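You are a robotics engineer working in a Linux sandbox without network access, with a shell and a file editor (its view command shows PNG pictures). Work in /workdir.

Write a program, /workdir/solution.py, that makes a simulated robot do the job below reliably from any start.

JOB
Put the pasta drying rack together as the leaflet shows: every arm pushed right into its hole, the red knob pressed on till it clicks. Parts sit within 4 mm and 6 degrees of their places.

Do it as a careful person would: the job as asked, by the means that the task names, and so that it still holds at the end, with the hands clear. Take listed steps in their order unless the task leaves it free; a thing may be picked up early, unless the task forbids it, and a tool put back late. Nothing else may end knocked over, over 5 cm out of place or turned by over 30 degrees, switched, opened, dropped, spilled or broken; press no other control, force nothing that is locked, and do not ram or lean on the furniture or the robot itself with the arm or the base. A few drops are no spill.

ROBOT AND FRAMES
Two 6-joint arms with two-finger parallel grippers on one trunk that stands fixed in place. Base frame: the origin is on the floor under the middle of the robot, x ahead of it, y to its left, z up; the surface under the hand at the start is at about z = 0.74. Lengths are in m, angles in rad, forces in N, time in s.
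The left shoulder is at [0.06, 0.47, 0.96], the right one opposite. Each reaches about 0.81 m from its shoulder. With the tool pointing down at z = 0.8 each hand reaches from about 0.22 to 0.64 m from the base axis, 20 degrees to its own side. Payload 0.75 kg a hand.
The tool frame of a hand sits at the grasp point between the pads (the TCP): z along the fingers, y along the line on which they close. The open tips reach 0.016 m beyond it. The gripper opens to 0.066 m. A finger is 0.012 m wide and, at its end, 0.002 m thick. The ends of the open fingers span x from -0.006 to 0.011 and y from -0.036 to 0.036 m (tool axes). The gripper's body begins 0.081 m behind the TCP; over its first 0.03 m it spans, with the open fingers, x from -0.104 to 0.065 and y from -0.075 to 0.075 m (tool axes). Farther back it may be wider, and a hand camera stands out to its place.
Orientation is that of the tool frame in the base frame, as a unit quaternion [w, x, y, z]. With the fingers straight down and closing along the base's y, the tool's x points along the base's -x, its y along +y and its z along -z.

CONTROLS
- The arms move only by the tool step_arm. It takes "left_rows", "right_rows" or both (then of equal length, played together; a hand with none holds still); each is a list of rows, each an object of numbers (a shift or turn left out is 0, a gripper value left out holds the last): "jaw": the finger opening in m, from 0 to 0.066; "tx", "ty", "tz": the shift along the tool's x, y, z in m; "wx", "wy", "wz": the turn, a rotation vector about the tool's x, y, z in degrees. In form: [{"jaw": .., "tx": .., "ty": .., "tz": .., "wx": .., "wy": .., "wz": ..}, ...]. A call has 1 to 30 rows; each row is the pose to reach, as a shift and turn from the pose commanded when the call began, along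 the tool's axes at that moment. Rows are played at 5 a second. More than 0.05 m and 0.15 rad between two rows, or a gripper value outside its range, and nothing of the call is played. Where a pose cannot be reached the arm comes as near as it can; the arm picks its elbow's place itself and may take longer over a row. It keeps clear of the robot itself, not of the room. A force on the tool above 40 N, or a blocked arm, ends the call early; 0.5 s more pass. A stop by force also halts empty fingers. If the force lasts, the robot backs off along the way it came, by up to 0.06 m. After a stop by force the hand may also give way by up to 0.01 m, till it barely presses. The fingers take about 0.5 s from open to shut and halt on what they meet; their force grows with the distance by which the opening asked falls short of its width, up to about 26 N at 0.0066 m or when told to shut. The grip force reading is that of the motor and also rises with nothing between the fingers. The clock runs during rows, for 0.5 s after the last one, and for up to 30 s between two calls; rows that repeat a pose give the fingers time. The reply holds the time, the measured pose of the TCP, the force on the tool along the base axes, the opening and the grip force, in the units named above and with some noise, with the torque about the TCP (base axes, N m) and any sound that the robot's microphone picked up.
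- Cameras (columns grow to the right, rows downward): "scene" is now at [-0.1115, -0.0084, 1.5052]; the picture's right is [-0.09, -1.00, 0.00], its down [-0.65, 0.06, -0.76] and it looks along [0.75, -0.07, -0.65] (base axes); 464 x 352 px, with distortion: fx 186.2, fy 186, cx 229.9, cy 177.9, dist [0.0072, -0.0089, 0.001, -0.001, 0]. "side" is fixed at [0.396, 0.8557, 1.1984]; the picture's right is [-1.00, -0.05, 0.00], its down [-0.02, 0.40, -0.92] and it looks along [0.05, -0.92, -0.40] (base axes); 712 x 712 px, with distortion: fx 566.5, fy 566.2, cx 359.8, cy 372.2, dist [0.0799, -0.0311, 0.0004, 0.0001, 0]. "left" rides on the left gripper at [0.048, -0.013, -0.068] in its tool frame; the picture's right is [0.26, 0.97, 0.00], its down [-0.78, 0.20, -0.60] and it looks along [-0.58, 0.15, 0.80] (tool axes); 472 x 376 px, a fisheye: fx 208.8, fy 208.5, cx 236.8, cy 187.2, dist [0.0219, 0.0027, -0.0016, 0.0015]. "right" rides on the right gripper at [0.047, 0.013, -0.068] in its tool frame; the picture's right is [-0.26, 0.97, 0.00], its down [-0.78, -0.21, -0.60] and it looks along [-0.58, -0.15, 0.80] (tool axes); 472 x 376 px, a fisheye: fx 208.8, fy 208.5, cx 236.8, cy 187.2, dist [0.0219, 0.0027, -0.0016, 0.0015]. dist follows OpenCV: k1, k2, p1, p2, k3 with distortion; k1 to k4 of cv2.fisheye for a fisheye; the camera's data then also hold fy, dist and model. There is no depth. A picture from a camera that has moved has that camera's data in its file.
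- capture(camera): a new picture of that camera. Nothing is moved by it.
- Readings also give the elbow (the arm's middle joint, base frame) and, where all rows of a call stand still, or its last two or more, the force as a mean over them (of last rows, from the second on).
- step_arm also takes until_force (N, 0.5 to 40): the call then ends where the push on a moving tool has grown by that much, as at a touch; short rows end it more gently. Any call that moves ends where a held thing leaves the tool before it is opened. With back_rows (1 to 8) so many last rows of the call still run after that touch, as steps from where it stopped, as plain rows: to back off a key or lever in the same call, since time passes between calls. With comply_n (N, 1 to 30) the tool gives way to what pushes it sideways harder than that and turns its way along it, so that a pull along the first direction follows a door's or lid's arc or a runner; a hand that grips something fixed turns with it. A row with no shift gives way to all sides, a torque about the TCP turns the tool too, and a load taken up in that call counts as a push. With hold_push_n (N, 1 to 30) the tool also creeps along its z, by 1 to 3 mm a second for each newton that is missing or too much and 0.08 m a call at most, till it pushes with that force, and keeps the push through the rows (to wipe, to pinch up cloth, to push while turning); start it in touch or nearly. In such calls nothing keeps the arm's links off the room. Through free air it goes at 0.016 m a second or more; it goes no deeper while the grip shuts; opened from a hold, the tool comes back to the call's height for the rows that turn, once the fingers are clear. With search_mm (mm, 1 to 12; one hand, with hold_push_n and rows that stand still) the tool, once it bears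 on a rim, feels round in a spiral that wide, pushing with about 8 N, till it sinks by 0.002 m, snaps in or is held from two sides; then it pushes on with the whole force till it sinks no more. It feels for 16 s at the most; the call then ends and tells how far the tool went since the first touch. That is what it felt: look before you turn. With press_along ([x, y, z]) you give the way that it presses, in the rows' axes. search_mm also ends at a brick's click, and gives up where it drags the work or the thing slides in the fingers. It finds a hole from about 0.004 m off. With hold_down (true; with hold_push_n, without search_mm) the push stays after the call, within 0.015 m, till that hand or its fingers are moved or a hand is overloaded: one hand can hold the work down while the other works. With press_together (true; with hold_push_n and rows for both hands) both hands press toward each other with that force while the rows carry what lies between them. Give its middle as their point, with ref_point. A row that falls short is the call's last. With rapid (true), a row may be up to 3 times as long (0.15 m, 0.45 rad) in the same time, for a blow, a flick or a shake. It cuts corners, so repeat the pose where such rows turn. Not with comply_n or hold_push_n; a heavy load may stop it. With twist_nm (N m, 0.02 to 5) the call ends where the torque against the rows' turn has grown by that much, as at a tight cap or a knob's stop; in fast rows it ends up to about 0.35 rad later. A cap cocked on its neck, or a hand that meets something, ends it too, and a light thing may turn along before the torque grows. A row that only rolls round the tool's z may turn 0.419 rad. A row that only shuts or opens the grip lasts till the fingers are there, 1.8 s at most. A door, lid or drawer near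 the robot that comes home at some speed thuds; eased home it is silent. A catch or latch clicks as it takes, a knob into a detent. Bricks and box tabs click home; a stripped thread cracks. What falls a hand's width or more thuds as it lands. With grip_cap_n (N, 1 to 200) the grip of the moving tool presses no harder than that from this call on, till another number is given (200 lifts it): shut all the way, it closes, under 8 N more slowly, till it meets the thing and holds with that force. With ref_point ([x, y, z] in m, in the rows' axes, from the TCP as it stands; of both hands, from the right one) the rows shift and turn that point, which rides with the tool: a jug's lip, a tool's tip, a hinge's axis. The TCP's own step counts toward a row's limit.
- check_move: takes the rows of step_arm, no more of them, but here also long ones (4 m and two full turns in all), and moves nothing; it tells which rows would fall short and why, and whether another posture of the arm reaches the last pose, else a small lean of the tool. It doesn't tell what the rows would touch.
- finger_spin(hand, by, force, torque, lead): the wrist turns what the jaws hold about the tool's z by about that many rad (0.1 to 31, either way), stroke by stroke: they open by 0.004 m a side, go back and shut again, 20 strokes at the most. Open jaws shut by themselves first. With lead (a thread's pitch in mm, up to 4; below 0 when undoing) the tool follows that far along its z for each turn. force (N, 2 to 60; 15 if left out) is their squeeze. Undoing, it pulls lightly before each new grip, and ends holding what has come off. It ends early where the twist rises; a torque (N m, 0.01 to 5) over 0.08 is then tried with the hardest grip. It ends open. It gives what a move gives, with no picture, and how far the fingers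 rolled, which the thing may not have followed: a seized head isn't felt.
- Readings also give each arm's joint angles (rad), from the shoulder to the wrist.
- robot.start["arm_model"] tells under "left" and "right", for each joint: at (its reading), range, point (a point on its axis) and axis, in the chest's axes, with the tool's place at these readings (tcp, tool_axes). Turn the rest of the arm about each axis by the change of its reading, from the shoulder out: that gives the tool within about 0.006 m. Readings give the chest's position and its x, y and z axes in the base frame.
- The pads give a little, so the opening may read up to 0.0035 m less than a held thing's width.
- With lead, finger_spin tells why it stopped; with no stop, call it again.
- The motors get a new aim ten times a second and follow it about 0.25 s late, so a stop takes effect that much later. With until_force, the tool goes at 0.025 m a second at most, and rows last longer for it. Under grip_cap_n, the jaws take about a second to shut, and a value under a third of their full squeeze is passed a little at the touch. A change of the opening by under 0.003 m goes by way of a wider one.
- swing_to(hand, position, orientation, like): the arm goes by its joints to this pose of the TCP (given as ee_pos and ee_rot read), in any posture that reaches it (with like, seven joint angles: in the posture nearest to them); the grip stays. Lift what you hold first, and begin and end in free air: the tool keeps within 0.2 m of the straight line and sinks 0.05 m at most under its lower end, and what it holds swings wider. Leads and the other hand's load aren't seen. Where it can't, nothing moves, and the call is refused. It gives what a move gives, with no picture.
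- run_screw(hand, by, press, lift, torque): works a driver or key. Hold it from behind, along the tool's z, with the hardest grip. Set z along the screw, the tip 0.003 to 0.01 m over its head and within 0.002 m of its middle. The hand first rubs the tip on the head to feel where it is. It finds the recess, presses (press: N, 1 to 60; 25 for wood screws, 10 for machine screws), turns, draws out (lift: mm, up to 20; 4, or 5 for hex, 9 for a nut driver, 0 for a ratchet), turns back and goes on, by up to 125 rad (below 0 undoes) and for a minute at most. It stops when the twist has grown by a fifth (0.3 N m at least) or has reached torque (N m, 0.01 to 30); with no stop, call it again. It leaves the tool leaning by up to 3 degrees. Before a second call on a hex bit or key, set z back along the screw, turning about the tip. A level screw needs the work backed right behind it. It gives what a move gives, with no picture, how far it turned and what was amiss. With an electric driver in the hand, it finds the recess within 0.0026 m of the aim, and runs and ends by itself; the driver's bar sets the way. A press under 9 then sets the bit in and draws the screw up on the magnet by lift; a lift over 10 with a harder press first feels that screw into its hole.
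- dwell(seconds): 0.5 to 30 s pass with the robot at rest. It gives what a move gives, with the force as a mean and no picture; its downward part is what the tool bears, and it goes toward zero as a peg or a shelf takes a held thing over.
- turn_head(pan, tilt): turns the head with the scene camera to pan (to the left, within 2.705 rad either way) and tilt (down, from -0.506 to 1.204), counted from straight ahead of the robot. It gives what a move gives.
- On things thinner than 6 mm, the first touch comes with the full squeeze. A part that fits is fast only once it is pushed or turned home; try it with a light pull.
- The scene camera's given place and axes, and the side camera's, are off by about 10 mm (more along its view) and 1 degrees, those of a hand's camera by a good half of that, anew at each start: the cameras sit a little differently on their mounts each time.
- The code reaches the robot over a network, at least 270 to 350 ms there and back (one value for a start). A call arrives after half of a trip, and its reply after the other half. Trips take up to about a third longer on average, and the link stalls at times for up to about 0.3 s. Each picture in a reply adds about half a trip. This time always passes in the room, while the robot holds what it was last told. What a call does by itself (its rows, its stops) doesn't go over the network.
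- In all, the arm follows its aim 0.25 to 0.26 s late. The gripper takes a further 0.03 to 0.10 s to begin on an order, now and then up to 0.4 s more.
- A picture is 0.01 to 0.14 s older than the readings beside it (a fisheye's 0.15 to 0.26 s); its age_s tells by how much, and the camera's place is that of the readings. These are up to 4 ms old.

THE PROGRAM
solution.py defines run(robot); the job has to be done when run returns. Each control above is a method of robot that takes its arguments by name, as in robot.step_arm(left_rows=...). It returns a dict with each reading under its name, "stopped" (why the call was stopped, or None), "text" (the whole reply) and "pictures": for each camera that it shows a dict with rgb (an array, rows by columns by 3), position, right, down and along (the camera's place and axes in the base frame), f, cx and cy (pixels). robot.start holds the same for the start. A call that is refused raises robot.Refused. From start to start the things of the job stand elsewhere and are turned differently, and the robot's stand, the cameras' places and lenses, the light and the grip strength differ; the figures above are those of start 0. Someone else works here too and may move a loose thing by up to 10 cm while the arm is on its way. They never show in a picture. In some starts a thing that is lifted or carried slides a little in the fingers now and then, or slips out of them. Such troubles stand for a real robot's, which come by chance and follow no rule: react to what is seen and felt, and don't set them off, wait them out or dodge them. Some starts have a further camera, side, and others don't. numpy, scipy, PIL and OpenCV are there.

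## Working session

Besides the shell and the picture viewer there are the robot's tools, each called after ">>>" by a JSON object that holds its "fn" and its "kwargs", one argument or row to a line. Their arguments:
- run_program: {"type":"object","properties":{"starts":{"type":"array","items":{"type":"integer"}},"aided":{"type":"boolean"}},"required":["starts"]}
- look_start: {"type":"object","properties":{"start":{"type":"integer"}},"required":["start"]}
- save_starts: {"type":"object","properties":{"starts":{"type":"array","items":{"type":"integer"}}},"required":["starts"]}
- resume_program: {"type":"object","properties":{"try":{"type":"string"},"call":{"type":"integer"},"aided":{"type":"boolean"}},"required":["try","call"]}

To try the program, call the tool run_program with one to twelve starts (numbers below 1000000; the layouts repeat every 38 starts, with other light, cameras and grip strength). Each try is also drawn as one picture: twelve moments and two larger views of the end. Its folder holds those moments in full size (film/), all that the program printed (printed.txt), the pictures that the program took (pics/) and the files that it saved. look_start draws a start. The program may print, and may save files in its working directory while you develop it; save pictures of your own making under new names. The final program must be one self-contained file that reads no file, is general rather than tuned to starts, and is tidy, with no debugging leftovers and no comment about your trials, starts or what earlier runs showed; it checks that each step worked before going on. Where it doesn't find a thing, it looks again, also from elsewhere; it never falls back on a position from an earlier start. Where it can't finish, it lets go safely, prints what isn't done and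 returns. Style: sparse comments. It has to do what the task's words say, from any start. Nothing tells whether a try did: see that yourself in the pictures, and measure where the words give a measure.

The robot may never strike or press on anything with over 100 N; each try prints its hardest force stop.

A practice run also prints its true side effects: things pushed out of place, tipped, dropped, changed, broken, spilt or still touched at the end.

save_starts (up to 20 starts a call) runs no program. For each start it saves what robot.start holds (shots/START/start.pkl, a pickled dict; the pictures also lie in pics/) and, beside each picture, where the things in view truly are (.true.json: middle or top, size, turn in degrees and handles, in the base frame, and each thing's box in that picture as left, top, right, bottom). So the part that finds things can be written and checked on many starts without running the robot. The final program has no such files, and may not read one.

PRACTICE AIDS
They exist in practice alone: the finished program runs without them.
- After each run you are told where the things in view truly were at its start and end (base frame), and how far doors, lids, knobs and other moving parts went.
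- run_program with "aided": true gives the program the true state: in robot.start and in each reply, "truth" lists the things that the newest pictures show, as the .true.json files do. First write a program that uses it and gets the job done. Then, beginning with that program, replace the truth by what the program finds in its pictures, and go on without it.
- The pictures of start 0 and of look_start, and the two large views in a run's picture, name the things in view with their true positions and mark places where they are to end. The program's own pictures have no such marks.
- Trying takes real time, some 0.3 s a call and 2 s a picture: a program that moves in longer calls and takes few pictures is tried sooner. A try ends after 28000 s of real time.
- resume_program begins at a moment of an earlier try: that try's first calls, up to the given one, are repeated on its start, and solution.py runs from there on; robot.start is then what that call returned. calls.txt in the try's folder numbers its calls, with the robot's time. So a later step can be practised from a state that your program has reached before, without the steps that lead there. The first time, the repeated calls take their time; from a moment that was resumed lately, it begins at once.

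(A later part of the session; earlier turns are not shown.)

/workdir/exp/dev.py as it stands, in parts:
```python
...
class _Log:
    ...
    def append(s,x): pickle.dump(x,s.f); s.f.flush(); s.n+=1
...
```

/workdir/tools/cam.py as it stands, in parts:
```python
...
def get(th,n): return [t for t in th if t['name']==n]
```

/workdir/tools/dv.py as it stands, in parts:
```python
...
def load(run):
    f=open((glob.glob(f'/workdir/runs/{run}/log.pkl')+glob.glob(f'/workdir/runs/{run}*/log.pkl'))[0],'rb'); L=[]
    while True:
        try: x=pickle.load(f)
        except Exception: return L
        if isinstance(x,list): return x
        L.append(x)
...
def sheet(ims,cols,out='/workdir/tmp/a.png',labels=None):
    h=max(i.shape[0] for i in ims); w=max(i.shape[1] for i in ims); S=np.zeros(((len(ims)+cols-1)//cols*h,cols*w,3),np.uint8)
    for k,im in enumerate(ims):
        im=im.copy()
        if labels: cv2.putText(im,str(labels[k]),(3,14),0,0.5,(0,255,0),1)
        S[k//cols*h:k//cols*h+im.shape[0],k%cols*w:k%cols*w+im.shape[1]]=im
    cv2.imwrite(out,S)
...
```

```bash
cd /workdir; cat src/g_job.py src/z_run.py
```

```text
# ---------------------------------------------------------------- the job

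BOARD_TOP, FOOT_TOP = TABLE + BOARD_HEIGHT, TABLE + FOOT_HEIGHT
SEAT = frame(-Z * TENON_LENGTH)
FACING = {"left": 105 * DEG, "right": -105 * DEG}


@dataclass
class Spot:
    """Where a part seems to be, with the free height under the place to grip it."""
    name: str
    pose: np.ndarray
    under: float


def grasps(part, spot):
    """Ways to take the part, as cost, the part's pose, and the tool's pose in the part's frame."""
    standing = spot.pose[2, 2] > 0.9
    if part is DOWEL:
        ends, height, roll, angles = (np.eye(4), DOWN), 0.015, np.pi, (45, 55, 65)
    else:
        height = 0.028 if part is KNOB else 0.2 if standing else 0.15
        ends, roll, angles = (np.eye(4),), 0, (145, 135, 125, 155, 115) if standing else (125, 115, 135, 105)
    for end, (rank, angle) in itertools.product(ends, enumerate(angles)):
        T = spot.pose @ end
        for way in np.arange(24) * 15 * DEG if standing else [heading(-T[2])]:
            G = frame(Z * height) @ turn(Z * way) @ turn(Y * angle * DEG) @ turn(Z * roll)
            across, _, along = np.abs((T @ G)[2, :3])
            short = max(0.014 - (spot.under - 0.0005 - 0.005 * across) / max(along, 0.3), 0.005 * (part is KNOB))
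            yield 0.1 * rank, T, G @ frame(-PAD - Z * min(short, 0.012))


def entry(part, H, G):
    return [H @ frame(Z * d) @ inv(part.tip) @ G for d in (-0.055 if part is POST else -0.035, 0, part.depth + 0.012)]


def vantage(target, azimuth, elevation, distance):
    """The tool's pose that shows target just clear of the fingertips."""
    R = aim(azimuth, elevation + 19 * DEG)
    return frame(target - distance * aim(azimuth, elevation)[:, 2], R) @ frame([-0.048, 0, 0.068])


class Job(Rig):
    def __init__(self, robot):
        super().__init__(robot)
        self.skew, self.foot, self.rack, self.count = np.zeros(3), None, None, 0
        self.spots, self.empty = {}, []

    def holder(self):
        return next((arm for arm in self.arms if arm.part), None)

    def park(self):
        for arm in sorted(self.arms, key=lambda arm: -arm.pose[2, 3]):
            T = frame(np.array([0.33, -0.44, 1.13]) * arm.flip, aim(0, 55 * DEG))
            if norm(gap(arm.pose, T)[:3]) > 0.03:
                arm.travel(arm.inverse(T)[0][0, 0])

    def prepare(self):
        for arm in self.arms:
            arm.rise()
        self.park()
        self.call("turn_head", pan=0, tilt=0.85)
        for arm in self.arms:
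            arm.grip(OPEN)
            if not arm.calibrate():
                raise Trouble(f"the {arm.side} camera doesn't show its fingers")

    # -------------------------------------------------------- looking

    def register(self):
        """Measures the errors of the joints' readings and of the head camera by looking at the foot from many sides."""
        self.skew, sights = np.zeros(3), []
        self.survey()
        posts = [spot.pose[1, 3] for spot in self.spots[POST][:1]]
        for arm in self.arms[::-1] if posts and posts[0] > self.foot[1, 3] else self.arms:
            for azimuth, elevation, distance in ((0, 55, 0.36), (-45, 50, 0.3), (0, 30, 0.3), (45, 45, 0.3), (20, 70, 0.28)):
                centre = self.foot[:3, 3]
                with suppress(Trouble):
                    self.watch(arm, centre, heading(centre - arm.shoulder) + azimuth * DEG, elevation * DEG, distance)
                    sights.append((arm, arm.q, inv(arm.forward(arm.q)) @ self.see_foot(arm, True)[1]))
            self.park()
        if min(sum(sight[0] is arm for sight in sights) for arm in self.arms) < 3:
            raise Unseen("the foot wasn't seen often enough")

        def misfit(x):
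            foot = frame([x[12], x[13], 0]) @ self.foot @ turn(Z * x[14])
            errors = dict(zip(self.arms, (x[:6], x[6:12])))
            gaps = [gap(foot, arm.forward(q + errors[arm]) @ T) / np.repeat([0.002, 0.012], 3) for arm, q, T in sights]
            return np.concatenate(gaps + [x[:12] / np.tile([0.03, 0.012, 0.015, 0.05, 0.035, 0.035], 2)])

        fit = least_squares(misfit, np.zeros(15), loss="soft_l1", x_scale=0.01)
        if np.abs(fit.fun).max() > 6:
            raise Trouble("the looks at the foot don't agree")
        for arm, error in zip(self.arms, (fit.x[:6], fit.x[6:12])):
            arm.error = arm.error + error
        self.skew += np.r_[fit.x[12:14], 0]

    def survey(self):
        """Finds where everything is, roughly, from the head camera."""
        self.park()
        view = View(self.picture("scene"))
        view.pose = frame(self.skew) @ view.pose
        scene = Overview(view)
        feet = scene.scan("foot", FOOT_STENCIL, stances(FOOT_TOP, 87, 3), 0.4)
        if not feet:
            raise Unseen("the foot wasn't found")
        self.foot = feet[0][1]
        boards = [T for _, T in scene.scan("board", BOARD_STENCIL, stances(BOARD_TOP, 357, 3), 0.75, 0.17)[:2]]
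        rungs = [B @ T for B in boards for T in RUNGS if scene.rate("board", RUNG_STENCIL, B @ T) > 0.25]
        knobs = scene.scan("knob", KNOB_STENCIL, stances(TABLE + 0.006), 0.35)
        posts = [] if self.rack is not None else scene.scan("wood", POST_STENCIL, stances(TABLE + 0.003), 0.45)
        self.spots = {DOWEL: [Spot(f"arm {k}", T, 0.018) for k, T in enumerate(rungs)],
                      KNOB: [Spot(f"knob {k}", T, 0.028) for k, (_, T) in enumerate(knobs)],
                      POST: [Spot(f"post {k}", T, 0.2) for k, (_, T) in enumerate(posts)]}
        self.slabs = [(self.foot, (FOOT_HALF, FOOT_HALF))] + [(T, (0.155, 0.095)) for T in boards]
        self.bodies = {}
        for part, spots in self.spots.items():
            spots[:] = [] if self.holder() and self.holder().part is part and part is not DOWEL else spots
            spots.sort(key=lambda spot: sum(norm(spot.pose[:3, 3] - p) < 0.025 for p in self.empty))
            self.bodies.update({spot.name: placed(spot.pose, part.balls) for spot in spots[:8 if part is DOWEL else 1]})
        if self.rack is not None:
            shift = np.r_[self.foot[:2, 3] - self.rack[:2, 3], 0]
            self.note_rack(frame(shift) @ self.rack if norm(shift) > 0.02 else self.rack)

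    def note_rack(self, T):
        self.rack = T
        arms = [placed(H, rod(Z * 0.005, -Z * 0.117, 0.007)) for H in HOLES[:self.count]]
        self.bodies["rack"] = placed(T, np.vstack([POST.balls] + arms))

    def rack_shape(self, eye):
        return rack_shape(eye, self.count)

    def see_rack(self, arm, yaw=0.06):
        view = arm.look()
        T = view.search(self.rack_shape, self.rack, view.doubt(self.rack, 0.01, yaw)).pose
        fit = locate(view, self.rack_shape, *view.whirl(self.rack_shape, T), "rack")
        self.note_rack(view.upright(fit.pose, FOOT_TOP - TENON_LENGTH))
        return fit.pose

    def recognise(self, view, part, spot):
        T = spot.pose
        if part is POST:
            T = locate(view, plain_post_shape, T, view.doubt(T, 0.02), "post", True).pose
            return locate(view, post_shape, *view.whirl(post_shape, T), "post").pose
        shape = (lambda eye: dowel_shape(eye, -1)) if part is DOWEL else part.shape
        return respun(locate(view, shape, T, view.doubt(T, 0.012, 0.05), part.name, True).pose, T)

    def watch(self, arm, target, azimuth, elevation, distance, keep_off=NOTHING):
        """Takes the camera as near to the wanted view of target as it can get with room to spare."""
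        changes = lattice(np.arange(-60, 61, 10) * DEG, np.arange(0, 41, 10) * DEG, (0, 0.02, 0.04))
        poses = [[vantage(target, azimuth + a, elevation + e, distance + d)] for a, e, d in changes]
        q, ease = (np.concatenate(x) for x in zip(arm.ease(poses, 0), arm.ease(poses, 1)))
        q, cost = q[ease > 0.04, 0], (np.tile(np.abs(changes) @ [1, 1.2, 8], 2) - ease)[ease > 0.04]
        self.bodies["other hand"] = keep_off
        try:
            room = self.room(arm, q, OPEN, ignore=("other arm",)) if len(q) else np.zeros(0)
            if not (room > 0.012).any():
                raise Trouble(f"the {arm.side} hand has nowhere to look from")
            cost += 60 * (0.03 - room).clip(0) + 100 * (room <= 0.012) + 0.04 * np.abs(q - arm.q).sum(1)
        finally:
            del self.bodies["other hand"]
        arm.travel(q[cost.argmin()], OPEN)

    # -------------------------------------------------------- taking and leaving

    def entries(self, arm, part, G, holes):
        """For each way into a hole: its cost, and the postures along it."""
        q, ease = arm.ease([entry(part, H, G) for _, H in holes])
        return np.array([c for c, _ in holes]) - 3 * ease + 0.15 * np.abs(q[:, 1, 3]) + 100 * (ease < 0.04), q

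    def plan(self, arm, part, spot, holes):
        """The best grasp that the arm can reach and also bring to a hole: cost, part's pose, grasp, posture before it."""
        options = list(grasps(part, spot))
        q, ease = arm.ease([[T @ G @ frame(-Z * 0.04), T @ G, frame(Z * 0.07) @ T @ G] for _, T, G in options])
        best = (100,)
        for k in np.flatnonzero(ease > 0.04):
            cost, T, G = options[k]
            cost += self.entries(arm, part, G, holes)[0].min() - 3 * ease[k] + 0.15 * abs(q[k, 1, 3])
            if cost < best[0]:
                room = self.room(arm, q[k], part.jaw, ignore=(spot.name, "other arm")).min()
                cost += 60 * max(0.004 - room, 0) + 100 * (room < -0.012)
                best = min(best, (cost, T, G, q[k, 0]), key=lambda option: option[0])
        return best

    def close_on(self, arm, part, shape, T, G):
        """Homes in on the part from a little way off, and grips it."""
        for back in (0.015, 0):
            view = arm.look()
            pose = locate(view, shape, T, view.doubt(T, 0.002), part.name, back > 0).pose
            T = pose if part is POST else respun(pose, T)
            arm.slide(T @ G @ frame(-Z * back))
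        arm.settle(T @ G, 0.0015, 3)
        held = inv(arm.pose) @ T
        arm.grip(part.width + 0.007)
        arm.grip(0)
        if not -0.006 < arm.width - part.width < 0.002:
            self.let_go(arm, part)
            raise Trouble(f"the fingers missed the {part.name}")
        return frame(-Y * apply(held, G[:3, 3] * Z)[1]) @ held

    def fetch(self, arm, part, spot, holes):
        cost, T, G, q = self.plan(arm, part, spot, holes)
        above = [arm.trace([T @ G @ frame(-Z * 0.07), frame(Z * up) @ T @ G @ frame(-Z * back)], q)
                 for up, back in ((0.05, 0.1), (0.02, 0.1), (0.02, 0.07))]
        arm.travel(next((path[-1] for path in above if path is not None), q), part.jaw)
        try:
            spot = Spot(spot.name, self.recognise(arm.look(), part, spot), spot.under)
        except Unseen:
            self.empty.append(spot.pose[:3, 3])
            raise
        self.bodies[spot.name] = placed(spot.pose, part.balls)
        best = self.plan(arm, part, spot, holes)
        if best[0] > 50:
            raise Trouble(f"the {part.name} is out of reach")
        _, T, G, q = best
        arm.travel(q)
        arm.held = self.close_on(arm, part, (lambda eye: dowel_shape(eye, -1)) if part is DOWEL else part.shape, T, G)
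        arm.part = part
        del self.bodies[spot.name]
        arm.slide(frame(Z * 0.07) @ arm.pose)
        felt(arm)

    def fetch_any(self, part, holes):
        if not self.spots[part]:
            raise Unseen(f"the {part.name} wasn't found")
        spot = self.spots[part][0]
        cost, arm = min(((self.plan(arm, part, spot, holes)[0], arm) for arm in self.arms), key=lambda option: option[0])
        if cost > 50:
            self.empty.append(spot.pose[:3, 3])
            raise Trouble(f"the {part.name} is out of reach")
        self.fetch(arm, part, spot, holes)
        return arm

    def let_go(self, arm, part):
        arm.slide(arm.pose, free=False)
        arm.part = None
        arm.grip(part.width + 0.007)
        arm.grip(part.jaw)
        arm.slide(arm.pose @ frame(-Z * 0.05))

    # -------------------------------------------------------- the steps

    def bring(self, arm, holes, see, side, elevation, distance):
        """Sets up the other hand to watch, then carries the held part to the hole."""
        watcher, part = self.other(arm), arm.part
        seen = site = None
        for _ in range(4):
            options = holes()
            cost, q = self.entries(arm, part, inv(arm.held), options)
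            k = cost.argmin()
            if cost[k] > 50:
                raise Stuck(f"the {part.name} can't be brought to its hole like this")
            H = options[k][1]
            if seen is not None and norm(gap(H, before)[:3]) < 0.015 and norm(gap(H, before)[3:]) < 0.3:
                break
            before, hand = H, arm.forward(q[k, 0])
            target = apply(H, -Z * 0.025) + Z * 0.02 if part is DOWEL else H[:3, 3]
            self.watch(watcher, target, heading(hand[:3, 2]) + side * arm.flip[1] * -1, elevation, distance,
                       np.vstack(arm.body(q[k], arm.width, arm.load)))
            site, seen = see(watcher)
        arm.travel(q[k, 0])
        return watcher, site, seen, inv(site) @ H

    def see_foot(self, arm, learn=False):
        view = arm.look()
        fit = locate(view, foot_shape, self.foot, view.doubt(self.foot, 0.02, 0.07), "foot", True)
        foot = view.upright(fit.pose, FOOT_TOP)
        if learn:
            shift = foot[:3, 3] - self.foot[:3, 3]
            self.skew = self.skew + shift
            self.bodies = {name: balls + np.r_[shift, 0] for name, balls in self.bodies.items()}
            self.slabs = [(frame(shift) @ T, half) for T, half in self.slabs]
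        self.foot = foot
        return foot, fit.pose

    def work_place(self):
        """The place for the foot that suits both arms best, with a clear way to it and room to turn."""
        start, boards = self.foot[:3, 3], self.slabs[1:]
        places = lattice(np.arange(0.38, 0.6, 0.01), np.arange(-0.14, 0.15, 0.01), [FOOT_TOP])
        ways = start + (places - start)[:, None] * np.linspace(0.3, 1, 8)[:, None]
        room = [norm((np.abs(apply(inv(T), ways)[..., :2]) - half).clip(0), axis=2) for T, half in boards]
        room += [norm(ways[..., :2] - ball[:2], axis=2) - 0.02 for name, balls in self.bodies.items() for ball in balls[[0, -1]]]
        room = np.min(room + [np.ones(ways.shape[:2])], 0) - 0.106
        cost = norm(places[:, :2] - [0.455, 0], axis=1) + 10 * (0.02 - room).clip(0).max(1) + 0.6 * (0.08 - room[:, -1]).clip(0)
        return places[cost.argmin()]

    def draw_foot(self):
        """Slides the foot, by the fingertips in its socket, to where both hands can work at it."""
        self.survey()
        shift = self.work_place() - self.foot[:3, 3]
        if norm(shift) < 0.04:
            return
        choices = []
        for arm, pitch, swerve in itertools.product(self.arms, (75, 65, 55), (0, -25, 25, -50, 50)):
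            R = aim(heading(self.foot[:3, 3] - arm.shoulder) + swerve * DEG, pitch * DEG)
            T = frame(self.foot[:3, 3] - Z * 0.009, R) @ frame([-PAD[0], 0, -0.016])
            q, ease = arm.ease([[frame(s) @ T for s in (Z * 0.06, Z * 0, shift / 2, shift, shift + Z * 0.04)]])
            room = self.room(arm, q[0] - 0.04 * np.eye(6)[1], 0, ignore=("other arm",)).min()
            choices.append((0.01 * (abs(swerve) - pitch) - 2 * ease[0] + 60 * max(0.01 - room, 0) + 100 * (ease[0] < 0.04), arm, T))
        cost, arm, T = min(choices, key=lambda choice: choice[0])
        if cost > 50:
            return
        G = inv(self.foot) @ T
        arm.travel(arm.inverse(frame(Z * 0.06) @ T)[0][0, 0], OPEN)
        T = self.see_foot(arm)[1] @ G
        arm.grip(0)
        arm.slide(frame(Z * 0.02) @ T)
        arm.settle(frame(Z * 0.018) @ T, 0.002)
        arm.slide(T, step=0.005, free=False)
        arm.slide(frame(shift + unit(shift) * 0.008) @ T, step=0.005, free=False)
        arm.slide(frame(-unit(shift) * 0.003) @ arm.pose, frame(Z * 0.05) @ arm.pose, free=False)
        arm.grip(OPEN)

    def sockets(self):
        """The four ways the post fits the foot; those that face the first hole to a hand cost least."""
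        return [(0.4 * min(abs(wrap(heading((self.foot @ Q)[:, 0]) - way)) for way in FACING.values()), self.foot @ Q @ DOWN)
                for Q in QUARTERS]

    def set_post(self):
        self.survey()
        arm = self.holder() or self.fetch_any(POST, self.sockets())
        watcher, site, seen, hole = self.bring(arm, self.sockets, self.see_foot, 100 * DEG, 35 * DEG, 0.165)
        joint = Joint(arm, watcher, foot_shape, site, seen, hole)
        joint.drive(joint.enter())
        self.let_go(arm, POST)
        self.note_rack(site @ hole @ DOWN @ SEAT)
        view, seat = watcher.look(), joint.seen @ hole @ DOWN @ SEAT
        x = gap(seat, locate(view, self.rack_shape, seat, spread(0.005, 0.04), "post", True).pose)
        if abs(x[2]) > 0.004 or norm(x[:2]) > 0.007:
            self.rack = None
            raise Trouble("the post isn't down in the foot")

    def turn_rack(self, angle):
        """Turns the rack by the top of its post, by as much of the angle as one stroke allows."""
        options, tracks, centre = [], [], frame(self.rack[:3, 3])
        for share, (rank, pitch), way in itertools.product((1, 0.7, 0.5, 0.3), enumerate((50, 40, 60)), np.arange(24) * 15 * DEG):
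            G, stroke = frame(Z * (0.231 if self.count > 6 else 0.224), aim(way, pitch * DEG)) @ frame(-PAD), angle * share + np.sign(angle) * 5 * DEG
            track = [self.rack @ turn(Z * a) @ G for a in np.linspace(0, stroke, 9)]
            tracks.append([frame(Z * 0.02) @ track[0] @ frame(-Z * 0.06)] + track + [track[-1] @ frame(-Z * 0.05)])
            options.append((2 * (1 - share) + 0.1 * rank, G, stroke))
        choices = []
        for arm in (arm for arm in self.arms if not arm.part):
            q, ease = arm.ease(tracks)
            choices += [(options[k][0] - 2 * ease[k] + 0.1 * np.abs(q[k, :, 3]).max(), arm, q[k, 0], *options[k][1:])
                        for k in np.flatnonzero(ease > 0.1)]
        if not choices:
            raise Trouble("the rack is out of reach")
        _, arm, q, G, stroke = min(choices, key=lambda choice: choice[0])
        arm.travel(q, OPEN)
        T = self.see_rack(arm)
        arm.slide(T @ G @ frame(-Z * 0.035))
        self.close_on(arm, POST, self.rack_shape, T, G)
        start, centre = arm.pose, frame(apply(arm.pose, PAD))
        try:
            arm.slide(*[centre @ turn(Z * a) @ inv(centre) @ start for a in np.linspace(0, stroke, 30)[1:]], free=False)
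        finally:
            made = rotvec(arm.pose @ inv(start))[2]
            self.note_rack(self.rack @ turn(Z * np.sign(made) * max(abs(made) - 4 * DEG, 0)))
            self.let_go(arm, POST)
        self.see_rack(arm, 0.12)

    def needed_turn(self, arm, i):
        """How far to turn the rack so that the arm can work at hole i."""
        G = next(grasps(DOWEL, Spot("", frame(R=aim(0, 0)), 1)))[2]
        off = wrap(FACING[arm.side] - heading(-(self.rack @ HOLES[i])[:, 2]))
        angles = np.r_[0, off + np.arange(-40, 41, 5) * DEG]
        ease = arm.ease([entry(DOWEL, self.rack @ turn(Z * a) @ HOLES[i], G) for a in angles])[1]
        if abs(off) < 28 * DEG and ease[0] > 0.1:
            return 0
        near = np.minimum(np.minimum(ease[1:-2], ease[2:-1]), ease[3:])
        return angles[2:-1][np.argmax(near - 0.25 * np.abs(angles[2:-1] - off))]

    def face(self, arm, i):
        for _ in range(6):
            angle = self.needed_turn(arm, i)
            if not angle:
                return
            self.turn_rack(angle)
            self.park()
        raise Trouble("the rack wouldn't turn")

    def fetch_dowel(self, i):
        options = []
        for arm in self.arms:
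            angle = self.needed_turn(arm, i)
            holes = [(0, self.rack @ turn(Z * angle) @ HOLES[i])]
            for spot in self.spots[DOWEL]:
                tried = sum(norm(spot.pose[:3, 3] - p) < 0.025 for p in self.empty)
                options.append((self.plan(arm, DOWEL, spot, holes)[0] + abs(angle) + 3 * tried, arm, spot))
        cost, arm, spot = min(options, key=lambda option: option[0], default=(100, None, None))
        if cost > 50:
            raise Unseen("no arm was found within reach")
        self.face(arm, i)
        self.fetch(arm, DOWEL, spot, [(0, self.rack @ HOLES[i])])
        return arm

    def gauge(self, view, rack, i):
        """How deep arm i sits in its hole; None if it doesn't show."""
        H, cov = rack @ HOLES[i], spread([0.001, 0.001, 0.002], 0.025, Z * 0.05)
        fit = best_fit(view.refine(DOWEL.sunk_shape, H @ frame(Z * (d - DOWEL_HALF)), cov) for d in np.arange(0.003, 0.034, 0.003))
        return (apply(inv(H) @ fit.pose, Z * DOWEL_HALF)[2], fit.pose) if fit.share > 0.45 else (None, None)

    def set_dowel(self, i):
        self.survey()
        arm = self.holder() or self.fetch_dowel(i)

        def see(watcher):
            seen = self.see_rack(watcher)
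            return self.rack, seen

        watcher, site, seen, hole = self.bring(arm, lambda: [(0, self.rack @ HOLES[i])], see, 80 * DEG, 8 * DEG, 0.15)
        joint = Joint(arm, watcher, lambda eye: rack_shape(eye, i), site, seen, hole)
        joint.stroke(joint.enter())
        self.count = i + 1
        self.note_rack(self.rack)
        self.let_go(arm, DOWEL)
        for eye in (watcher, arm):
            view = eye.look()
            fit = locate(view, self.rack_shape, self.rack, view.doubt(self.rack, 0.005, 0.04), "rack", True)
            self.gauge(view, fit.pose, i)
            if eye is watcher:
                self.note_rack(view.upright(fit.pose, FOOT_TOP - TENON_LENGTH))

    def crowns(self):
        return [(0, self.rack @ frame(Z * POST_LENGTH) @ turn(Z * a) @ DOWN) for a in np.arange(24) * 15 * DEG]

    def set_knob(self):
        self.survey()
        arm = self.holder() or self.fetch_any(KNOB, self.crowns())

        def see(watcher):
            seen = self.see_rack(watcher)
            return self.rack, seen

        watcher, site, seen, hole = self.bring(arm, self.crowns, see, 105 * DEG, 15 * DEG, 0.145)
        joint, snaps = Joint(arm, watcher, self.rack_shape, site, seen, hole), self.snaps
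        joint.enter()
        for force in (4, 8, 14, 22):
            if self.snaps == snaps:
                self.call("step_arm", **{arm.side + "_rows": [{}] * 10}, hold_push_n=force, press_along=(-arm.pose[2, :3]).tolist())
        arm.resync()
        self.let_go(arm, KNOB)
        if self.snaps == snaps:
            raise Trouble("the knob didn't click")

    # -------------------------------------------------------- carrying on after trouble

    def recover(self):
        for arm in self.arms:
            if arm.part and arm.width < arm.part.width - 0.007:
                arm.part = None
            try:
                if not arm.part:
                    arm.grip(max(arm.width, 0.042))
                arm.slide(frame(Z * 0.03) @ arm.pose @ frame(-Z * 0.03))
            except Trouble:
                continue

    def attempt(self, step, *arguments):
        for left in range(5, -1, -1):
            try:
                return step(*arguments)
            except Trouble:
                if not left:
                    raise
                self.recover()

    def assemble(self):
        self.attempt(self.prepare)
        self.attempt(self.register)
        self.attempt(self.draw_foot)
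        self.attempt(self.set_post)
        for i in range(8):
            self.attempt(self.set_dowel, i)
        self.attempt(self.set_knob)
        self.attempt(self.park)


def run(robot):
    Job(robot).assemble()
```

```bash
cd /workdir; cat exp/dev.py exp/short.py; cat tools/sm.py tools/dv.py tools/nv.py tools/herr.py tools/sub.py tools/lay.py
```

```text
import pickle,time,traceback,sys
np.set_printoptions(precision=4, suppress=True, linewidth=200)
class _Log:
    n=0; f=open('log.pkl','wb')
    def append(s,x): pickle.dump(x,s.f); s.f.flush(); s.n+=1
    def __len__(s): return s.n
SPENT={}; LOG=_Log(); NOTES=[]; DEV=open('dev.txt','w'); T0=time.time(); ROB=[None]; JOB=[None]
def say(*a): print('%4d'%(len(LOG)-1),*a,file=DEV,flush=True)
class Logged:
    def __init__(s,r):
        s._r=r; s.start=r.start; s.Refused=r.Refused; LOG.append(('start',{},r.start)); s.truth=r.start.get('truth') or []; ROB[0]=s; s.known={}; s.watch()
    def watch(s):
        for n in ('rack foot','rack post','top knob'):
            for t in s.thing(n):
                c=np.array(t['centre'])
                if n in s.known and norm(c-s.known[n])>0.02 and c[2]<0.88 and (n!='top knob' or c[2]<.78): say('MOVED',n,s.known[n],c,t['tilt'])
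                s.known[n]=c
    def __getattr__(s,n):
        f=getattr(s._r,n)
        def g(**k):
            t0=time.time()
            try: o=f(**k); SPENT[n]=SPENT.get(n,0)+time.time()-t0
            except s.Refused as e: say("REFUSED",n,e); raise
            LOG.append((n,k,o))
            if o.get('pictures') and 'truth' in o: s.truth=o['truth']; s.watch()
            ex=[l for l in o['text'].split('\n') if not l.startswith(('t:','left_','right_','chest','head','taken','left joints allow','right joints allow','every row','stops so far'))]
            if ex: say('NOTE',n,ex)
            return o
        return g
    def thing(s,n): return [t for t in s.truth if t['name']==n]
def mm(x): return (np.asarray(x)*np.repeat([1000,1/DEG],3)[:len(x)]).round(1)
def tr(n):
    return [(t['centre'],t['yaw'],t['tilt']) for t in ROB[0].thing(n) if n!='drying arm' or t['centre'][2]>.8]
def true_depths():
    r=ROB[0]; p=r.thing('rack post'); f=r.known.get('rack foot')
    if not p or f is None: return None
    c=np.array(p[0]['centre']); out={}
    for t in r.thing('drying arm'):
        d=np.array(t['centre'])
        if d[2]>.83:
            ax=c+(c-f)*[1,1,0]*(d[2]-c[2])/0.105; i=int(round((d[2]-0.8505)/0.01662)); out[i]=round(1000*(0.095-norm((d-ax)[:2])),1)
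    return dict(sorted((k,float(v)) for k,v in out.items()))
def hook(cls,name,after=None,before=None):
    f=getattr(cls,name) if cls else globals()[name]
    def g(*a,**k):
        if before: before(*a,**k)
        o=f(*a,**k)
        if after: after(o,*a,**k)
        return o
    setattr(cls,name,g) if cls else globals().__setitem__(name,g)
_vi=View.__init__
def _init(s,*a,**k): _vi(s,*a,**k); s.call=len(LOG)-1
View.__init__=_init
def keep(view,shape,fit,tag): NOTES.append(dict(call=view.call,tag=tag,share=fit.share,T=fit.pose,cam=view.pose,uv=np.float32(view.project(apply(fit.pose,shape(view.eye(fit.pose))[:,:3])))))
_loc=locate
def locate(view,shape,T,cov,what,wide=False):
    fit=view.search(shape,T,cov) if wide else view.follow(shape,T,cov)
    keep(view,shape,fit,what); NOTES[-1].update(prior=T,cov=cov,free=np.packbits(view.free>0.5))
    if wide or fit.share<0.6 or fit.surprise>6: say('   see',what,'%.2f %.0f'%(fit.share,fit.surprise),mm(gap(T,fit.pose)))
    class V:
        search=follow=staticmethod(lambda *a:fit)
    return _loc(V,shape,T,cov,what,wide)
hook(Joint,'compare',lambda o,s,v,a,b:say('     cmp %.2f %.2f'%(a.share,b.share),mm(gap(np.eye(4),o[0])),'sd',mm(np.sqrt(np.diag(o[1])))[:5],'read',mm(gap(np.eye(4),s.offset()))[:5]))
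hook(Joint,'progress',lambda o,s:say('   progress',mm(np.array(o)),true_depths() if s.part is DOWEL else tr({POST:'rack post',KNOB:'top knob'}[s.part]),[t[2] for t in tr('rack post')]))
hook(Joint,'creep',lambda o,s,*a:say('      creep',mm(s.offset()[:3,3])))
hook(Job,'survey',lambda o,s:say('SURVEY t=%d real=%d'%(s.state['t'],time.time()-T0),'foot',s.foot[:2,3],tr('rack foot'),{p.name:len(v) for p,v in s.spots.items()},true_depths()))
hook(Job,'close_on',lambda o,s,arm,part,*a:say('  gripped',arm.side,part.name,arm.width,mm(gap(a[-1],inv(o)))))
hook(Job,'turn_rack',lambda o,s,a:say('  turned',s.rack[:2,3],'%.0f'%(heading(s.rack[:,0])/DEG),tr('rack post'),tr('rack foot')),lambda s,a:say('TURN %.0f'%(a/DEG),'%.0f'%(heading(s.rack[:,0])/DEG),tr('rack post')))
hook(Job,'register',lambda o,s:say('  errors',[(a.error/DEG).round(1) for a in s.arms],s.skew))
hook(Job,'work_place',lambda o,s:say('  place',o))
hook(Job,'see_foot',lambda o,s,*a:say('    foot',o[0][:2,3],'%.0f'%(heading(o[0][:,0])/DEG),tr('rack foot')))
_ls=least_squares
def least_squares(*a,**k):
    f=_ls(*a,**k); say('  misfit max %.1f rms %.2f'%(np.abs(f.fun).max(),np.sqrt((f.fun**2).mean()))); return f
def _g(o,s,view,rack,i):
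    say('  gauge',i,None if o[0] is None else '%.1f'%(1000*o[0]),true_depths())
    if o[0] is not None: keep(view,DOWEL.sunk_shape,Fit(o[1],0,1,0,0),'gauge')
hook(Job,'gauge',_g)
hook(Job,'recover',None,lambda s:(say('TROUBLE',repr(sys.exc_info()[1]),[(f.name,f.lineno) for f in traceback.extract_tb(sys.exc_info()[2])][1:])))
def _a(s,step,*a):
    JOB[0]=s; say('STEP',step.__name__,a)
    st={k:v for k,v in s.__dict__.items() if k in KEEP}; st['arms']=[{k:v for k,v in arm.__dict__.items() if k in('command','bias','error','mount','camera_fix')} for arm in s.arms]
    STATES[len(LOG)-1]=pickle.dumps((step.__name__,a,st))
STATES={}; KEEP=('skew','foot','rack','count','empty')
hook(Job,'attempt',None,_a)
def main(r): Job(r).assemble()
def run(robot):
    try: main(Logged(robot))
    except Exception: say(traceback.format_exc()); print('CRASH',repr(sys.exc_info()[1]))
    finally:
        say('END real=%d'%(time.time()-T0),{k:int(v) for k,v in SPENT.items()}); pickle.dump(NOTES,open('notes.pkl','wb')); pickle.dump(STATES,open('states.pkl','wb'))
def main(r):
    j=Job(r); j.attempt(j.prepare); j.attempt(j.register); j.attempt(j.draw_foot); j.attempt(j.set_post)
    for i in range(2): j.attempt(j.set_dowel,i)
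import sys,glob,re
pat=re.compile(sys.argv[2] if len(sys.argv)>2 else 'TROUBLE|NOTE|REFUSED|END|Error|MOVED top')
w=int(sys.argv[3]) if len(sys.argv)>3 else 200
for d in sorted(glob.glob(f'/workdir/runs/{sys.argv[1]}*'),key=lambda s:int(s.split('start')[-1])):
    print('==',d.split('/')[-1])
    for l in open(d+'/dev.txt'):
        if pat.search(l): print(re.sub(r' +',' ',l.rstrip().replace('[([','').replace(', 0)]','').replace('array','').replace('(the readings are from after the stop); the commanded pose is now the measured one',''))[:w])
import sys,glob,pickle,json,time
sys.path.insert(0,'/workdir/tools')
for f in sorted(glob.glob('/workdir/src/[a-y]_*.py')): exec(compile(open(f).read(),f,'exec'))
np.set_printoptions(precision=4, suppress=True, linewidth=170)
import cam
def q2R(q): return Rotation.from_quat([q[1],q[2],q[3],q[0]]).as_matrix()
def tool(o,h): return frame(o[h+'_ee_pos'],q2R(o[h+'_ee_rot']))
def load(run):
    f=open((glob.glob(f'/workdir/runs/{run}/log.pkl')+glob.glob(f'/workdir/runs/{run}*/log.pkl'))[0],'rb'); L=[]
    while True:
        try: x=pickle.load(f)
        except Exception: return L
        if isinstance(x,list): return x
        L.append(x)
def shots(L,c):
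    last=None
    for i,l in enumerate(L):
        n,o=l[0],l[2]
        if 'left_ee_pos' in o: last=o
        if n=='capture' and c in o['pictures']: yield i,o['pictures'][c],last,o.get('truth')
def draw(v,items,sc=2,gamma=1):
    im=cv2.resize((255*(v.rgb[...,::-1]/255)**gamma*(0.7+0.3*v.free[...,None])).astype(np.uint8),None,fx=sc,fy=sc,interpolation=cv2.INTER_CUBIC)
    for (shape,T),c in zip(items,[(255,0,0),(0,255,0),(255,255,0),(255,0,255),(0,0,255)]*9):
        for u in v.project(apply(T,shape(v.eye(T))[:,:3])): cv2.circle(im,tuple(int(a) for a in np.clip((u+0.5)*sc,-1e4,1e4)),1,c,-1)
    return im
def crop(im,c,half,sc):
    c=np.clip((np.array(c)+.5)*sc,0,[im.shape[1],im.shape[0]]).astype(int); return cv2.copyMakeBorder(im,half,half,half,half,0)[c[1]:c[1]+2*half,c[0]:c[0]+2*half]
def sheet(ims,cols,out='/workdir/tmp/a.png',labels=None):
    h=max(i.shape[0] for i in ims); w=max(i.shape[1] for i in ims); S=np.zeros(((len(ims)+cols-1)//cols*h,cols*w,3),np.uint8)
    for k,im in enumerate(ims):
        im=im.copy()
        if labels: cv2.putText(im,str(labels[k]),(3,14),0,0.5,(0,255,0),1)
        S[k//cols*h:k//cols*h+im.shape[0],k%cols*w:k%cols*w+im.shape[1]]=im
    cv2.imwrite(out,S)
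def bundle(items,mk,g0,gs,iters=6,scale=None,reaches=(2,2)):
    # items: [view,T,cov,prior,arg]; mk(g,arg)->shape ; shared parameters g
    g=np.array(g0,float); gs=np.array(gs,float); n=len(g)
    for it in range(iters):
        Hs=np.diag(gs**-2.); bs=(g0-g)/gs**2; sh=[]
        for I in items:
            v,T,cov,prior,arg=I; f=v.refine(mk(g,arg),T,cov,reaches,prior); I[1]=T=f.pose; sh.append(f.share); eye=v.eye(T)
            E=mk(g,arg)(eye); uv,nr,pol,J=v.linearise(T,E); off,w,seen=v.probe(uv,nr,pol,2); w=w/(1+(off/0.7)**2)**2
            try: Jg=np.stack([((mk(g+np.eye(n)[i]*1e-6,arg)(eye)[:,:3]-E[:,:3])*J[:,:3]).sum(1)/1e-6 for i in range(n)],1)
            except ValueError: continue
            A=np.c_[Jg,J]; H=A.T@(A*w[:,None]); b=A.T@(w*off); H[n:,n:]+=inv(cov)*.5; b[n:]+=inv(cov)*.5@gap(T,prior)
            K=H[:n,n:]@inv(H[n:,n:]); Hs+=H[:n,:n]-K@H[n:,:n]; bs+=b[:n]-K@b[n:]
        g=g+np.linalg.solve(Hs,bs); print(it,'share %.3f'%np.mean(sh),(g*(1000 if scale is None else np.array(scale))).round(2))
    print('sd',(np.sqrt(np.diag(inv(Hs)))*0.3*(1000 if scale is None else np.array(scale))).round(2))
    return g
def notes(run): return pickle.load(open((glob.glob(f'/workdir/runs/{run}/notes.pkl')+glob.glob(f'/workdir/runs/{run}*/notes.pkl'))[0],'rb'))
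def noteview(L,n):
    c=[k for k in L[n['call']][2]['pictures']][0]; v=View(L[n['call']][2]['pictures'][c],n.get('cam'))
    if 'tool' in n:
        v=v.without(finger_hulls(n['tool'],n['width']))
    return v
def commands(L,upto):
    cmd={s:tool(L[0][2],s) for s in ('left','right')}
    for n,k,o in L[:upto+1]:
        if n=='swing_to': cmd[k['hand']]=frame(k['position'],q2R(k['orientation']))
        for s in cmd:
            if n=='step_arm' and s+'_rows' in k:
                x=k[s+'_rows'][-1]; cmd[s]=cmd[s]@twist(np.array([x.get(a,0) for a in ('tx','ty','tz','wx','wy','wz')])*np.repeat([1,DEG],3))
    return cmd
def nview(L,n):
    v=View(list(L[n['call']][2]['pictures'].values())[0],n['cam'])
    if 'free' in n: v.free=np.float32(np.unpackbits(n['free'])[:v.free.size].reshape(v.free.shape))
    return v
# usage: nv.py RUN call[,call...] [half] [scale] : overlays of notes (fit: green/cyan, prior guess: red)
exec(open('/workdir/tools/dv.py').read())
run=sys.argv[1]; L=load(run); N=notes(run); ims=[]; lab=[]
half=int(sys.argv[3]) if len(sys.argv)>3 else 0; sc=float(sys.argv[4]) if len(sys.argv)>4 else 2
for c in map(int,sys.argv[2].split(',')):
    pic=list(L[c][2]['pictures'].values())[0]
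    im=cv2.resize(pic['rgb'][...,::-1].copy(),None,fx=sc,fy=sc,interpolation=cv2.INTER_CUBIC); ns=[n for n in N if n['call']==c]; cen=[]
    for n,col in zip(ns,[(255,0,0),(0,200,0),(0,0,255),(255,0,255),(255,255,0)]*9):
        for u in n['uv']: cv2.circle(im,tuple(int(a) for a in np.clip((u+0.5)*sc,-1e4,1e4)),1,col,-1)
        cen.append(np.median(n['uv'],0))
    if half: im=crop(im,np.mean(cen,0) if cen else (236,188),half,sc)
    ims.append(im); lab.append('%d %s '%(c,list(L[c][2]['pictures'])[0])+' '.join('%s %.2f'%(n['tag'],n['share']) for n in ns))
sheet(ims,int(sys.argv[5]) if len(sys.argv)>5 else 2,labels=lab)
exec(open('/workdir/tools/dv.py').read())
import os
def samples(run):
    L=load(run); N=notes(run); out=[]; last=None; st=[]
    for l in L:
        if 'left_ee_pos' in l[2]: last=l[2]
        st.append(last)
    for n in N:
        if n['call']<45 or n['tag'] not in('rack','foot','post') or n['share']<0.65: continue
        o=L[n['call']][2]; side=list(o['pictures'])[0]; name='rack foot' if n['tag']=='foot' else 'rack post'
        t=[t for t in o['truth'] if t['name']==name]
        if not t or t[0]['tilt']>0: continue
        t=t[0]; c=np.array(t['centre'])
        if name=='rack post' and c[2]>0.8685: continue
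        W=frame(c+Z*(0.013 if n['tag']=='foot' else -0.1215),rot(Z*t['yaw']*DEG))
        if n['tag']=='foot': W=min((W@Q for Q in QUARTERS),key=lambda W:norm(gap(W,n['T'])[3:]))
        D=W@inv(n['T'])
        if norm(rotvec(D))>0.25: continue
        tcp=tool(st[n['call']],side); q=np.delete(st[n['call']][side+'_joint angles'],2)
        P=apply(W,Z*(0 if n['tag']=='foot' else .17)); 
        out.append(dict(side=side,call=n['call'],q=q,tcp=tcp,D=D,dp=apply(D,tcp[:3,3])-tcp[:3,3],dr=rotvec(D),dobj=P-apply(inv(D),P),tag=n['tag'],cam=n['cam'],T=n['T'],W=W))
    return out
if __name__=='__main__':
    S={os.path.basename(r):samples(os.path.basename(r)) for r in sorted(glob.glob('/workdir/runs/'+sys.argv[1]+'_start*')) if os.path.exists(r+'/notes.pkl')}
    pickle.dump(S,open('/workdir/tmp/herr.pkl','wb'))
    for r,ss in S.items():
        print(r,*['%s n%d tcp %.0f/%.0f obj %.0f/%.0f rot %.1f/%.1f |'%(side,len(x),*np.percentile([norm(s['dp'])*1e3 for s in x],[50,100]),*np.percentile([norm(s['dobj'])*1e3 for s in x],[50,100]),*np.percentile([norm(s['dr'])/DEG for s in x],[50,100])) for side in('left','right') for x in [[s for s in ss if s['side']==side]] if x])
    for r in sys.argv[2:]:
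        for s in sorted(S[r],key=lambda s:s['side'])[::1 if r[2]=='8' else 3]: print(r,s['side'][0],s['call'],s['tag'],s['q'].round(2),(s['dp']*1e3).round(),(s['dr']/DEG).round(1))
def sub(f,a,b,n=1):
    f='/workdir/'+f; s=open(f).read(); assert s.count(a)>=1,(f,a); assert n==0 or s.count(a)==n,(f,a,s.count(a)); open(f,'w').write(s.replace(a,b))
def cut(f,a,b,new):
    f='/workdir/'+f; s=open(f).read(); i=s.index(a); j=len(s) if b is None else s.index(b,i+1); open(f,'w').write(s[:i]+new+s[j:])
import glob,json,pickle,numpy as np
def layout(s):
    things={}
    for f in glob.glob(f'/workdir/shots/{s}/pics/*.true.json'):
        j=json.load(open(f)); j=j if isinstance(j,list) else j.get('things',j)
        for t in j: things[(t['name'],tuple(t['centre']))]=t
    out={}
    for (n,c),t in things.items(): out.setdefault(n,[]).append((np.array(c),t['yaw']))
    return out
```

```bash
cd /workdir; nproc; free -g; df -h . | tail -1; du -sh runs; sed -n 1,50p runs/039_start3/dev.txt | cut -c1-220
```

```text
2
               total        used        free      shared  buff/cache   available
Mem:               3           0           2           0           0           3
Swap:              0           0           0
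/dev/vda        252G  4.4G   77G   6% /
2.7G	runs
   0 STEP prepare ()
  10 STEP g ()
  11 SURVEY t=14 real=11 foot [0.564 0.132] [([0.547, 0.104, 0.753], 2.0, 0)] {'arm': 8, 'knob': 3, 'post': 1} {}
  14    see foot 0.73 2 [-19.8 -28.2 -12.2  -2.5  -0.3   3.5]
  14     foot [0.5433 0.1106] 3 [([0.547, 0.104, 0.753], 2.0, 0)]
  16    see foot 0.79 1 [  0.5 -14.6 -14.9  -2.9   0.2  -0.7]
  16     foot [0.5447 0.1071] 3 [([0.547, 0.104, 0.753], 2.0, 0)]
  21    see foot 0.89 2 [-11.4  -8.3  -7.4  -1.6   3.5  -1.4]
  21     foot [0.5516 0.1073] 1 [([0.547, 0.104, 0.753], 2.0, 0)]
  24    see foot 0.92 1 [-13.4 -10.4   5.8  -2.4   2.9  -0.5]
  24     foot [0.5499 0.1064] 1 [([0.547, 0.104, 0.753], 2.0, 0)]
  27    see foot 0.82 1 [-14.4  -6.6  -5.3  -1.4   3.1   0.6]
  27     foot [0.5497 0.1065] 1 [([0.547, 0.104, 0.753], 2.0, 0)]
  31    see foot 0.86 1 [ -9.6   7.2 -12.9  -0.6   3.    0.6]
  31     foot [0.5514 0.116 ] 2 [([0.547, 0.104, 0.753], 2.0, 0)]
  33    see foot 0.84 1 [-16.8 -15.5  -2.8  -2.4   2.8  -1.6]
  33     foot [0.5478 0.1113] 0 [([0.547, 0.104, 0.753], 2.0, 0)]
  35 TROUBLE Unseen("the foot wasn't seen often enough") [('g', 1613), ('register', 1171)]
  42 SURVEY t=60 real=49 foot [0.564 0.132] [([0.547, 0.104, 0.753], 2.0, 0)] {'arm': 8, 'knob': 3, 'post': 1} {}
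  45    see foot 0.75 2 [-19.8 -28.7 -11.9  -2.4  -0.2   3.4]
  45     foot [0.5433 0.1098] 3 [([0.547, 0.104, 0.753], 2.0, 0)]
  47    see foot 0.72 1 [ -0.3 -13.5 -13.8  -2.3   1.6  -0.1]
  47     foot [0.5492 0.1054] 3 [([0.547, 0.104, 0.753], 2.0, 0)]
  52    see foot 0.90 2 [-17.5  -6.9  -6.8  -1.7   3.8  -2.3]
  52     foot [0.5527 0.1076] 1 [([0.547, 0.104, 0.753], 2.0, 0)]
  55    see foot 0.95 1 [-14.4 -11.1   6.4  -2.4   3.1  -0.3]
  55     foot [0.5507 0.106 ] 1 [([0.547, 0.104, 0.753], 2.0, 0)]
  58    see foot 0.85 1 [-15.2  -6.3  -5.2  -1.4   3.1   0.6]
  58     foot [0.5499 0.1062] 1 [([0.547, 0.104, 0.753], 2.0, 0)]
  62    see foot 0.86 1 [ -9.7   7.3 -12.9  -0.4   2.9   0.7]
  62     foot [0.5514 0.1154] 2 [([0.547, 0.104, 0.753], 2.0, 0)]
  64    see foot 0.83 1 [-16.5 -14.9  -2.4  -2.1   2.9  -1.5]
  64     foot [0.5485 0.1096] 1 [([0.547, 0.104, 0.753], 2.0, 0)]
  66 TROUBLE Unseen("the foot wasn't seen often enough") [('g', 1613), ('register', 1171)]
  73 SURVEY t=106 real=86 foot [0.564 0.132] [([0.547, 0.104, 0.753], 2.0, 0)] {'arm': 8, 'knob': 3, 'post': 1} {}
  76    see foot 0.73 2 [-20.  -28.5 -12.   -2.4  -0.1   3.4]
  76     foot [0.5435 0.1099] 3 [([0.547, 0.104, 0.753], 2.0, 0)]
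  78    see foot 0.79 1 [  0.5 -13.5 -15.3  -3.1   0.1  -0.7]
  78     foot [0.5448 0.1082] 3 [([0.547, 0.104, 0.753], 2.0, 0)]
  83    see foot 0.89 2 [-11.7  -9.2  -7.2  -1.7   3.5  -1.5]
  83     foot [0.5516 0.1081] 1 [([0.547, 0.104, 0.753], 2.0, 0)]
  86    see foot 0.93 1 [-13.2 -11.5   5.7  -2.4   3.   -0.5]
  86     foot [0.5502 0.1062] 1 [([0.547, 0.104, 0.753], 2.0, 0)]
  89    see foot 0.84 1 [-14.7  -6.4  -5.5  -1.3   3.1   0.6]
  89     foot [0.5499 0.106 ] 1 [([0.547, 0.104, 0.753], 2.0, 0)]
  93    see foot 0.87 1 [ -9.9   7.4 -13.   -0.5   2.9   0.6]
  93     foot [0.551  0.1156] 2 [([0.547, 0.104, 0.753], 2.0, 0)]
  95    see foot 0.86 1 [-16.4 -15.2  -2.6  -2.3   2.8  -1.7]
  95     foot [0.5478 0.111 ] 0 [([0.547, 0.104, 0.753], 2.0, 0)]
  97 TROUBLE Unseen("the foot wasn't seen often enough") [('g', 1613), ('register', 1171)]
```

```bash
cd /workdir; grep -n "MOVED top" -B25 -A3 runs/039_start31/dev.txt | cut -c1-200; sed -n 195,222p runs/039_start31/calls.txt | cut -c1-150
```

```text
86- 156       creep [-0.   0.9 -4.9]
87- 157       creep [-0.1  0.9 -3.8]
88- 158       creep [ 0.5  0.7 -3.2]
89- 159       creep [ 1.3  0.3 -2.7]
90- 160       creep [ 1.3 -0.4 -2.8]
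91- 161       creep [-0.5 -0.8  0.5]
92- 162       creep [-0.  -1.1  3.2]
93- 163       creep [-0.4 -0.1  7.6]
94- 164    progress [7.2 0.3] {0: 8.9} [0]
95- 167    progress [30.5  3.2] {0: 28.3} [2]
96- 170    progress [32.9  3.3] {0: 29.2} [2]
97- 173    progress [39.3  3.3] {0: 29.2} [2]
98- 178    see rack 0.81 0 [-0.9 -1.4  2.5 -0.4  0.3 -0.8]
99- 178   gauge 0 25.4 {0: 28.8}
100- 179    see rack 0.77 2 [ 8.9  1.  -0.2 -1.   0.9  0.6]
101- 179   gauge 0 26.8 {0: 28.8}
102- 179 STEP set_dowel (1,)
103- 186 SURVEY t=250 real=229 foot [0.452 0.016] [([0.454, 0.012, 0.753], 86.0, 0)] {'arm': 7, 'knob': 1, 'post': 0} {0: 28.8}
104- 186 TURN 39 86 [([0.454, 0.012, 0.867], 86.0, 0)]
105- 191    see post 0.80 0 [ 0.   0.1  0.1 -0.1 -0.1 -0.3]
106- 196   gripped right post 0.0392 [ 0.3 -0.   0.4  0.3  0.2  0. ]
107- 202   turned [0.4575 0.0049] 109 [([0.457, 0.008, 0.867], 108.0, 0)] [([0.457, 0.008, 0.753], 107.0, 0)]
108- 208    see arm 0.93 0 [-0.5  2.6 -8.1  0.2  0.8  0.2]
109- 211    see arm 0.93 0 [ 1.   0.3  0.9 -0.   0.3  0. ]
110- 216   gripped right arm 0.0084 [-0.2 -0.   0.3  0.2  0.3  0.2]
111: 218 MOVED top knob [ 0.545 -0.197  0.773] [ 0.639 -0.198  0.758] 103
112- 218    see held arm 0.78 0 [-3.   0.3 -0.8  0.4  0.8  0. ]
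113- 226    see held arm 0.92 0 [-0.1 -0.   0.   0.1  0.   0. ]
114- 227    see arm 0.76 1 [ 2.6 -0.5  9.   0.1 -0.5  0. ]
195 263.7 s step_arm
196 265.1 s step_arm
197 271.8 s step_arm
198 272.8 s step_arm
199 274.2 s step_arm
200 275.6 s step_arm
201 277.6 s step_arm
202 277.9 s capture
203 280.4 s swing_to
204 282.0 s swing_to
205 283.6 s swing_to
206 285.2 s swing_to
207 286.6 s step_arm
208 286.9 s capture
209 289.1 s swing_to
210 290.6 s swing_to
211 290.9 s capture
212 292.9 s step_arm
213 293.1 s capture
214 294.5 s step_arm
215 295.9 s step_arm
216 297.3 s step_arm
217 299.7 s step_arm
218 300.0 s capture
219 302.6 s swing_to
220 304.5 s swing_to
221 305.9 s step_arm
222 306.2 s capture
```

```bash
cd /workdir; cat > tmp/q.py <<'E'
exec(open('/workdir/tools/dv.py').read())
L=load('039_start31')
ims=[];lab=[]
for i,l in enumerate(L):
    if l[0]=='capture' and 180<i<230:
        c=list(l[2]['pictures'])[0]
        print(i,c,[(t['centre'],t['tilt']) for t in l[2]['truth'] if t['name']=='top knob'])
        if i in(186,208,211,213,218,222): ims.append(l[2]['pictures'][c]['rgb'][...,::-1]); lab.append(f'{i} {c}')
    elif 200<i<220: print(i,l[0],l[2]['right_ee_pos'],l[2]['right_wrist_force'],l[2].get('heard'))
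sheet(ims,3,labels=lab)
E
python tmp/q.py
```

```text
186 scene [([0.545, -0.197, 0.773], 0)]
189 right [([0.545, -0.197, 0.773], 0)]
191 right [([0.545, -0.197, 0.773], 0)]
193 right [([0.545, -0.197, 0.773], 0)]
201 step_arm [0.4518, -0.02, 1.0139] [12.7, 12.7, 0.2] None
202 right [([0.545, -0.197, 0.773], 0)]
203 swing_to [0.4417, -0.2464, 1.111] [11.1, 6.0, 3.6] None
204 swing_to [0.332, -0.4353, 1.1299] [6.1, 1.7, 4.3] None
205 swing_to [0.3539, -0.2948, 1.0336] [-7.4, -5.3, -5.9] None
206 swing_to [0.2762, -0.1679, 0.9071] [-5.5, -11.4, -1.2] None
207 step_arm [0.2767, -0.1672, 0.9067] [-2.5, -3.9, 0.8] None
208 right [([0.545, -0.197, 0.773], 0)]
209 swing_to [0.3777, -0.1784, 0.9707] [7.9, 11.3, -0.2] None
210 swing_to [0.2738, -0.2006, 0.8046] [0.0, -1.0, 3.2] None
211 right [([0.545, -0.197, 0.773], 0)]
212 step_arm [0.2729, -0.2124, 0.7809] [1.6, 2.0, 4.7] None
213 right [([0.545, -0.197, 0.773], 0)]
214 step_arm [0.2742, -0.219, 0.7675] [1.5, 2.6, 4.0] None
215 step_arm [0.2719, -0.2192, 0.7667] [-1.3, 1.9, 6.5] None
216 step_arm [0.2733, -0.22, 0.7669] [0.3, 0.8, 5.4] None
217 step_arm [0.2732, -0.2204, 0.8363] [-0.5, -0.8, -8.2] None
218 right [([0.639, -0.198, 0.758], 103)]
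219 swing_to [0.2735, -0.2199, 0.8371] [-1.3, 0.7, -7.7] None
222 left [([0.639, -0.198, 0.758], 103)]
226 right [([0.639, -0.198, 0.758], 103)]
227 left [([0.639, -0.198, 0.758], 103)]
229 right [([0.639, -0.198, 0.758], 103)]
```

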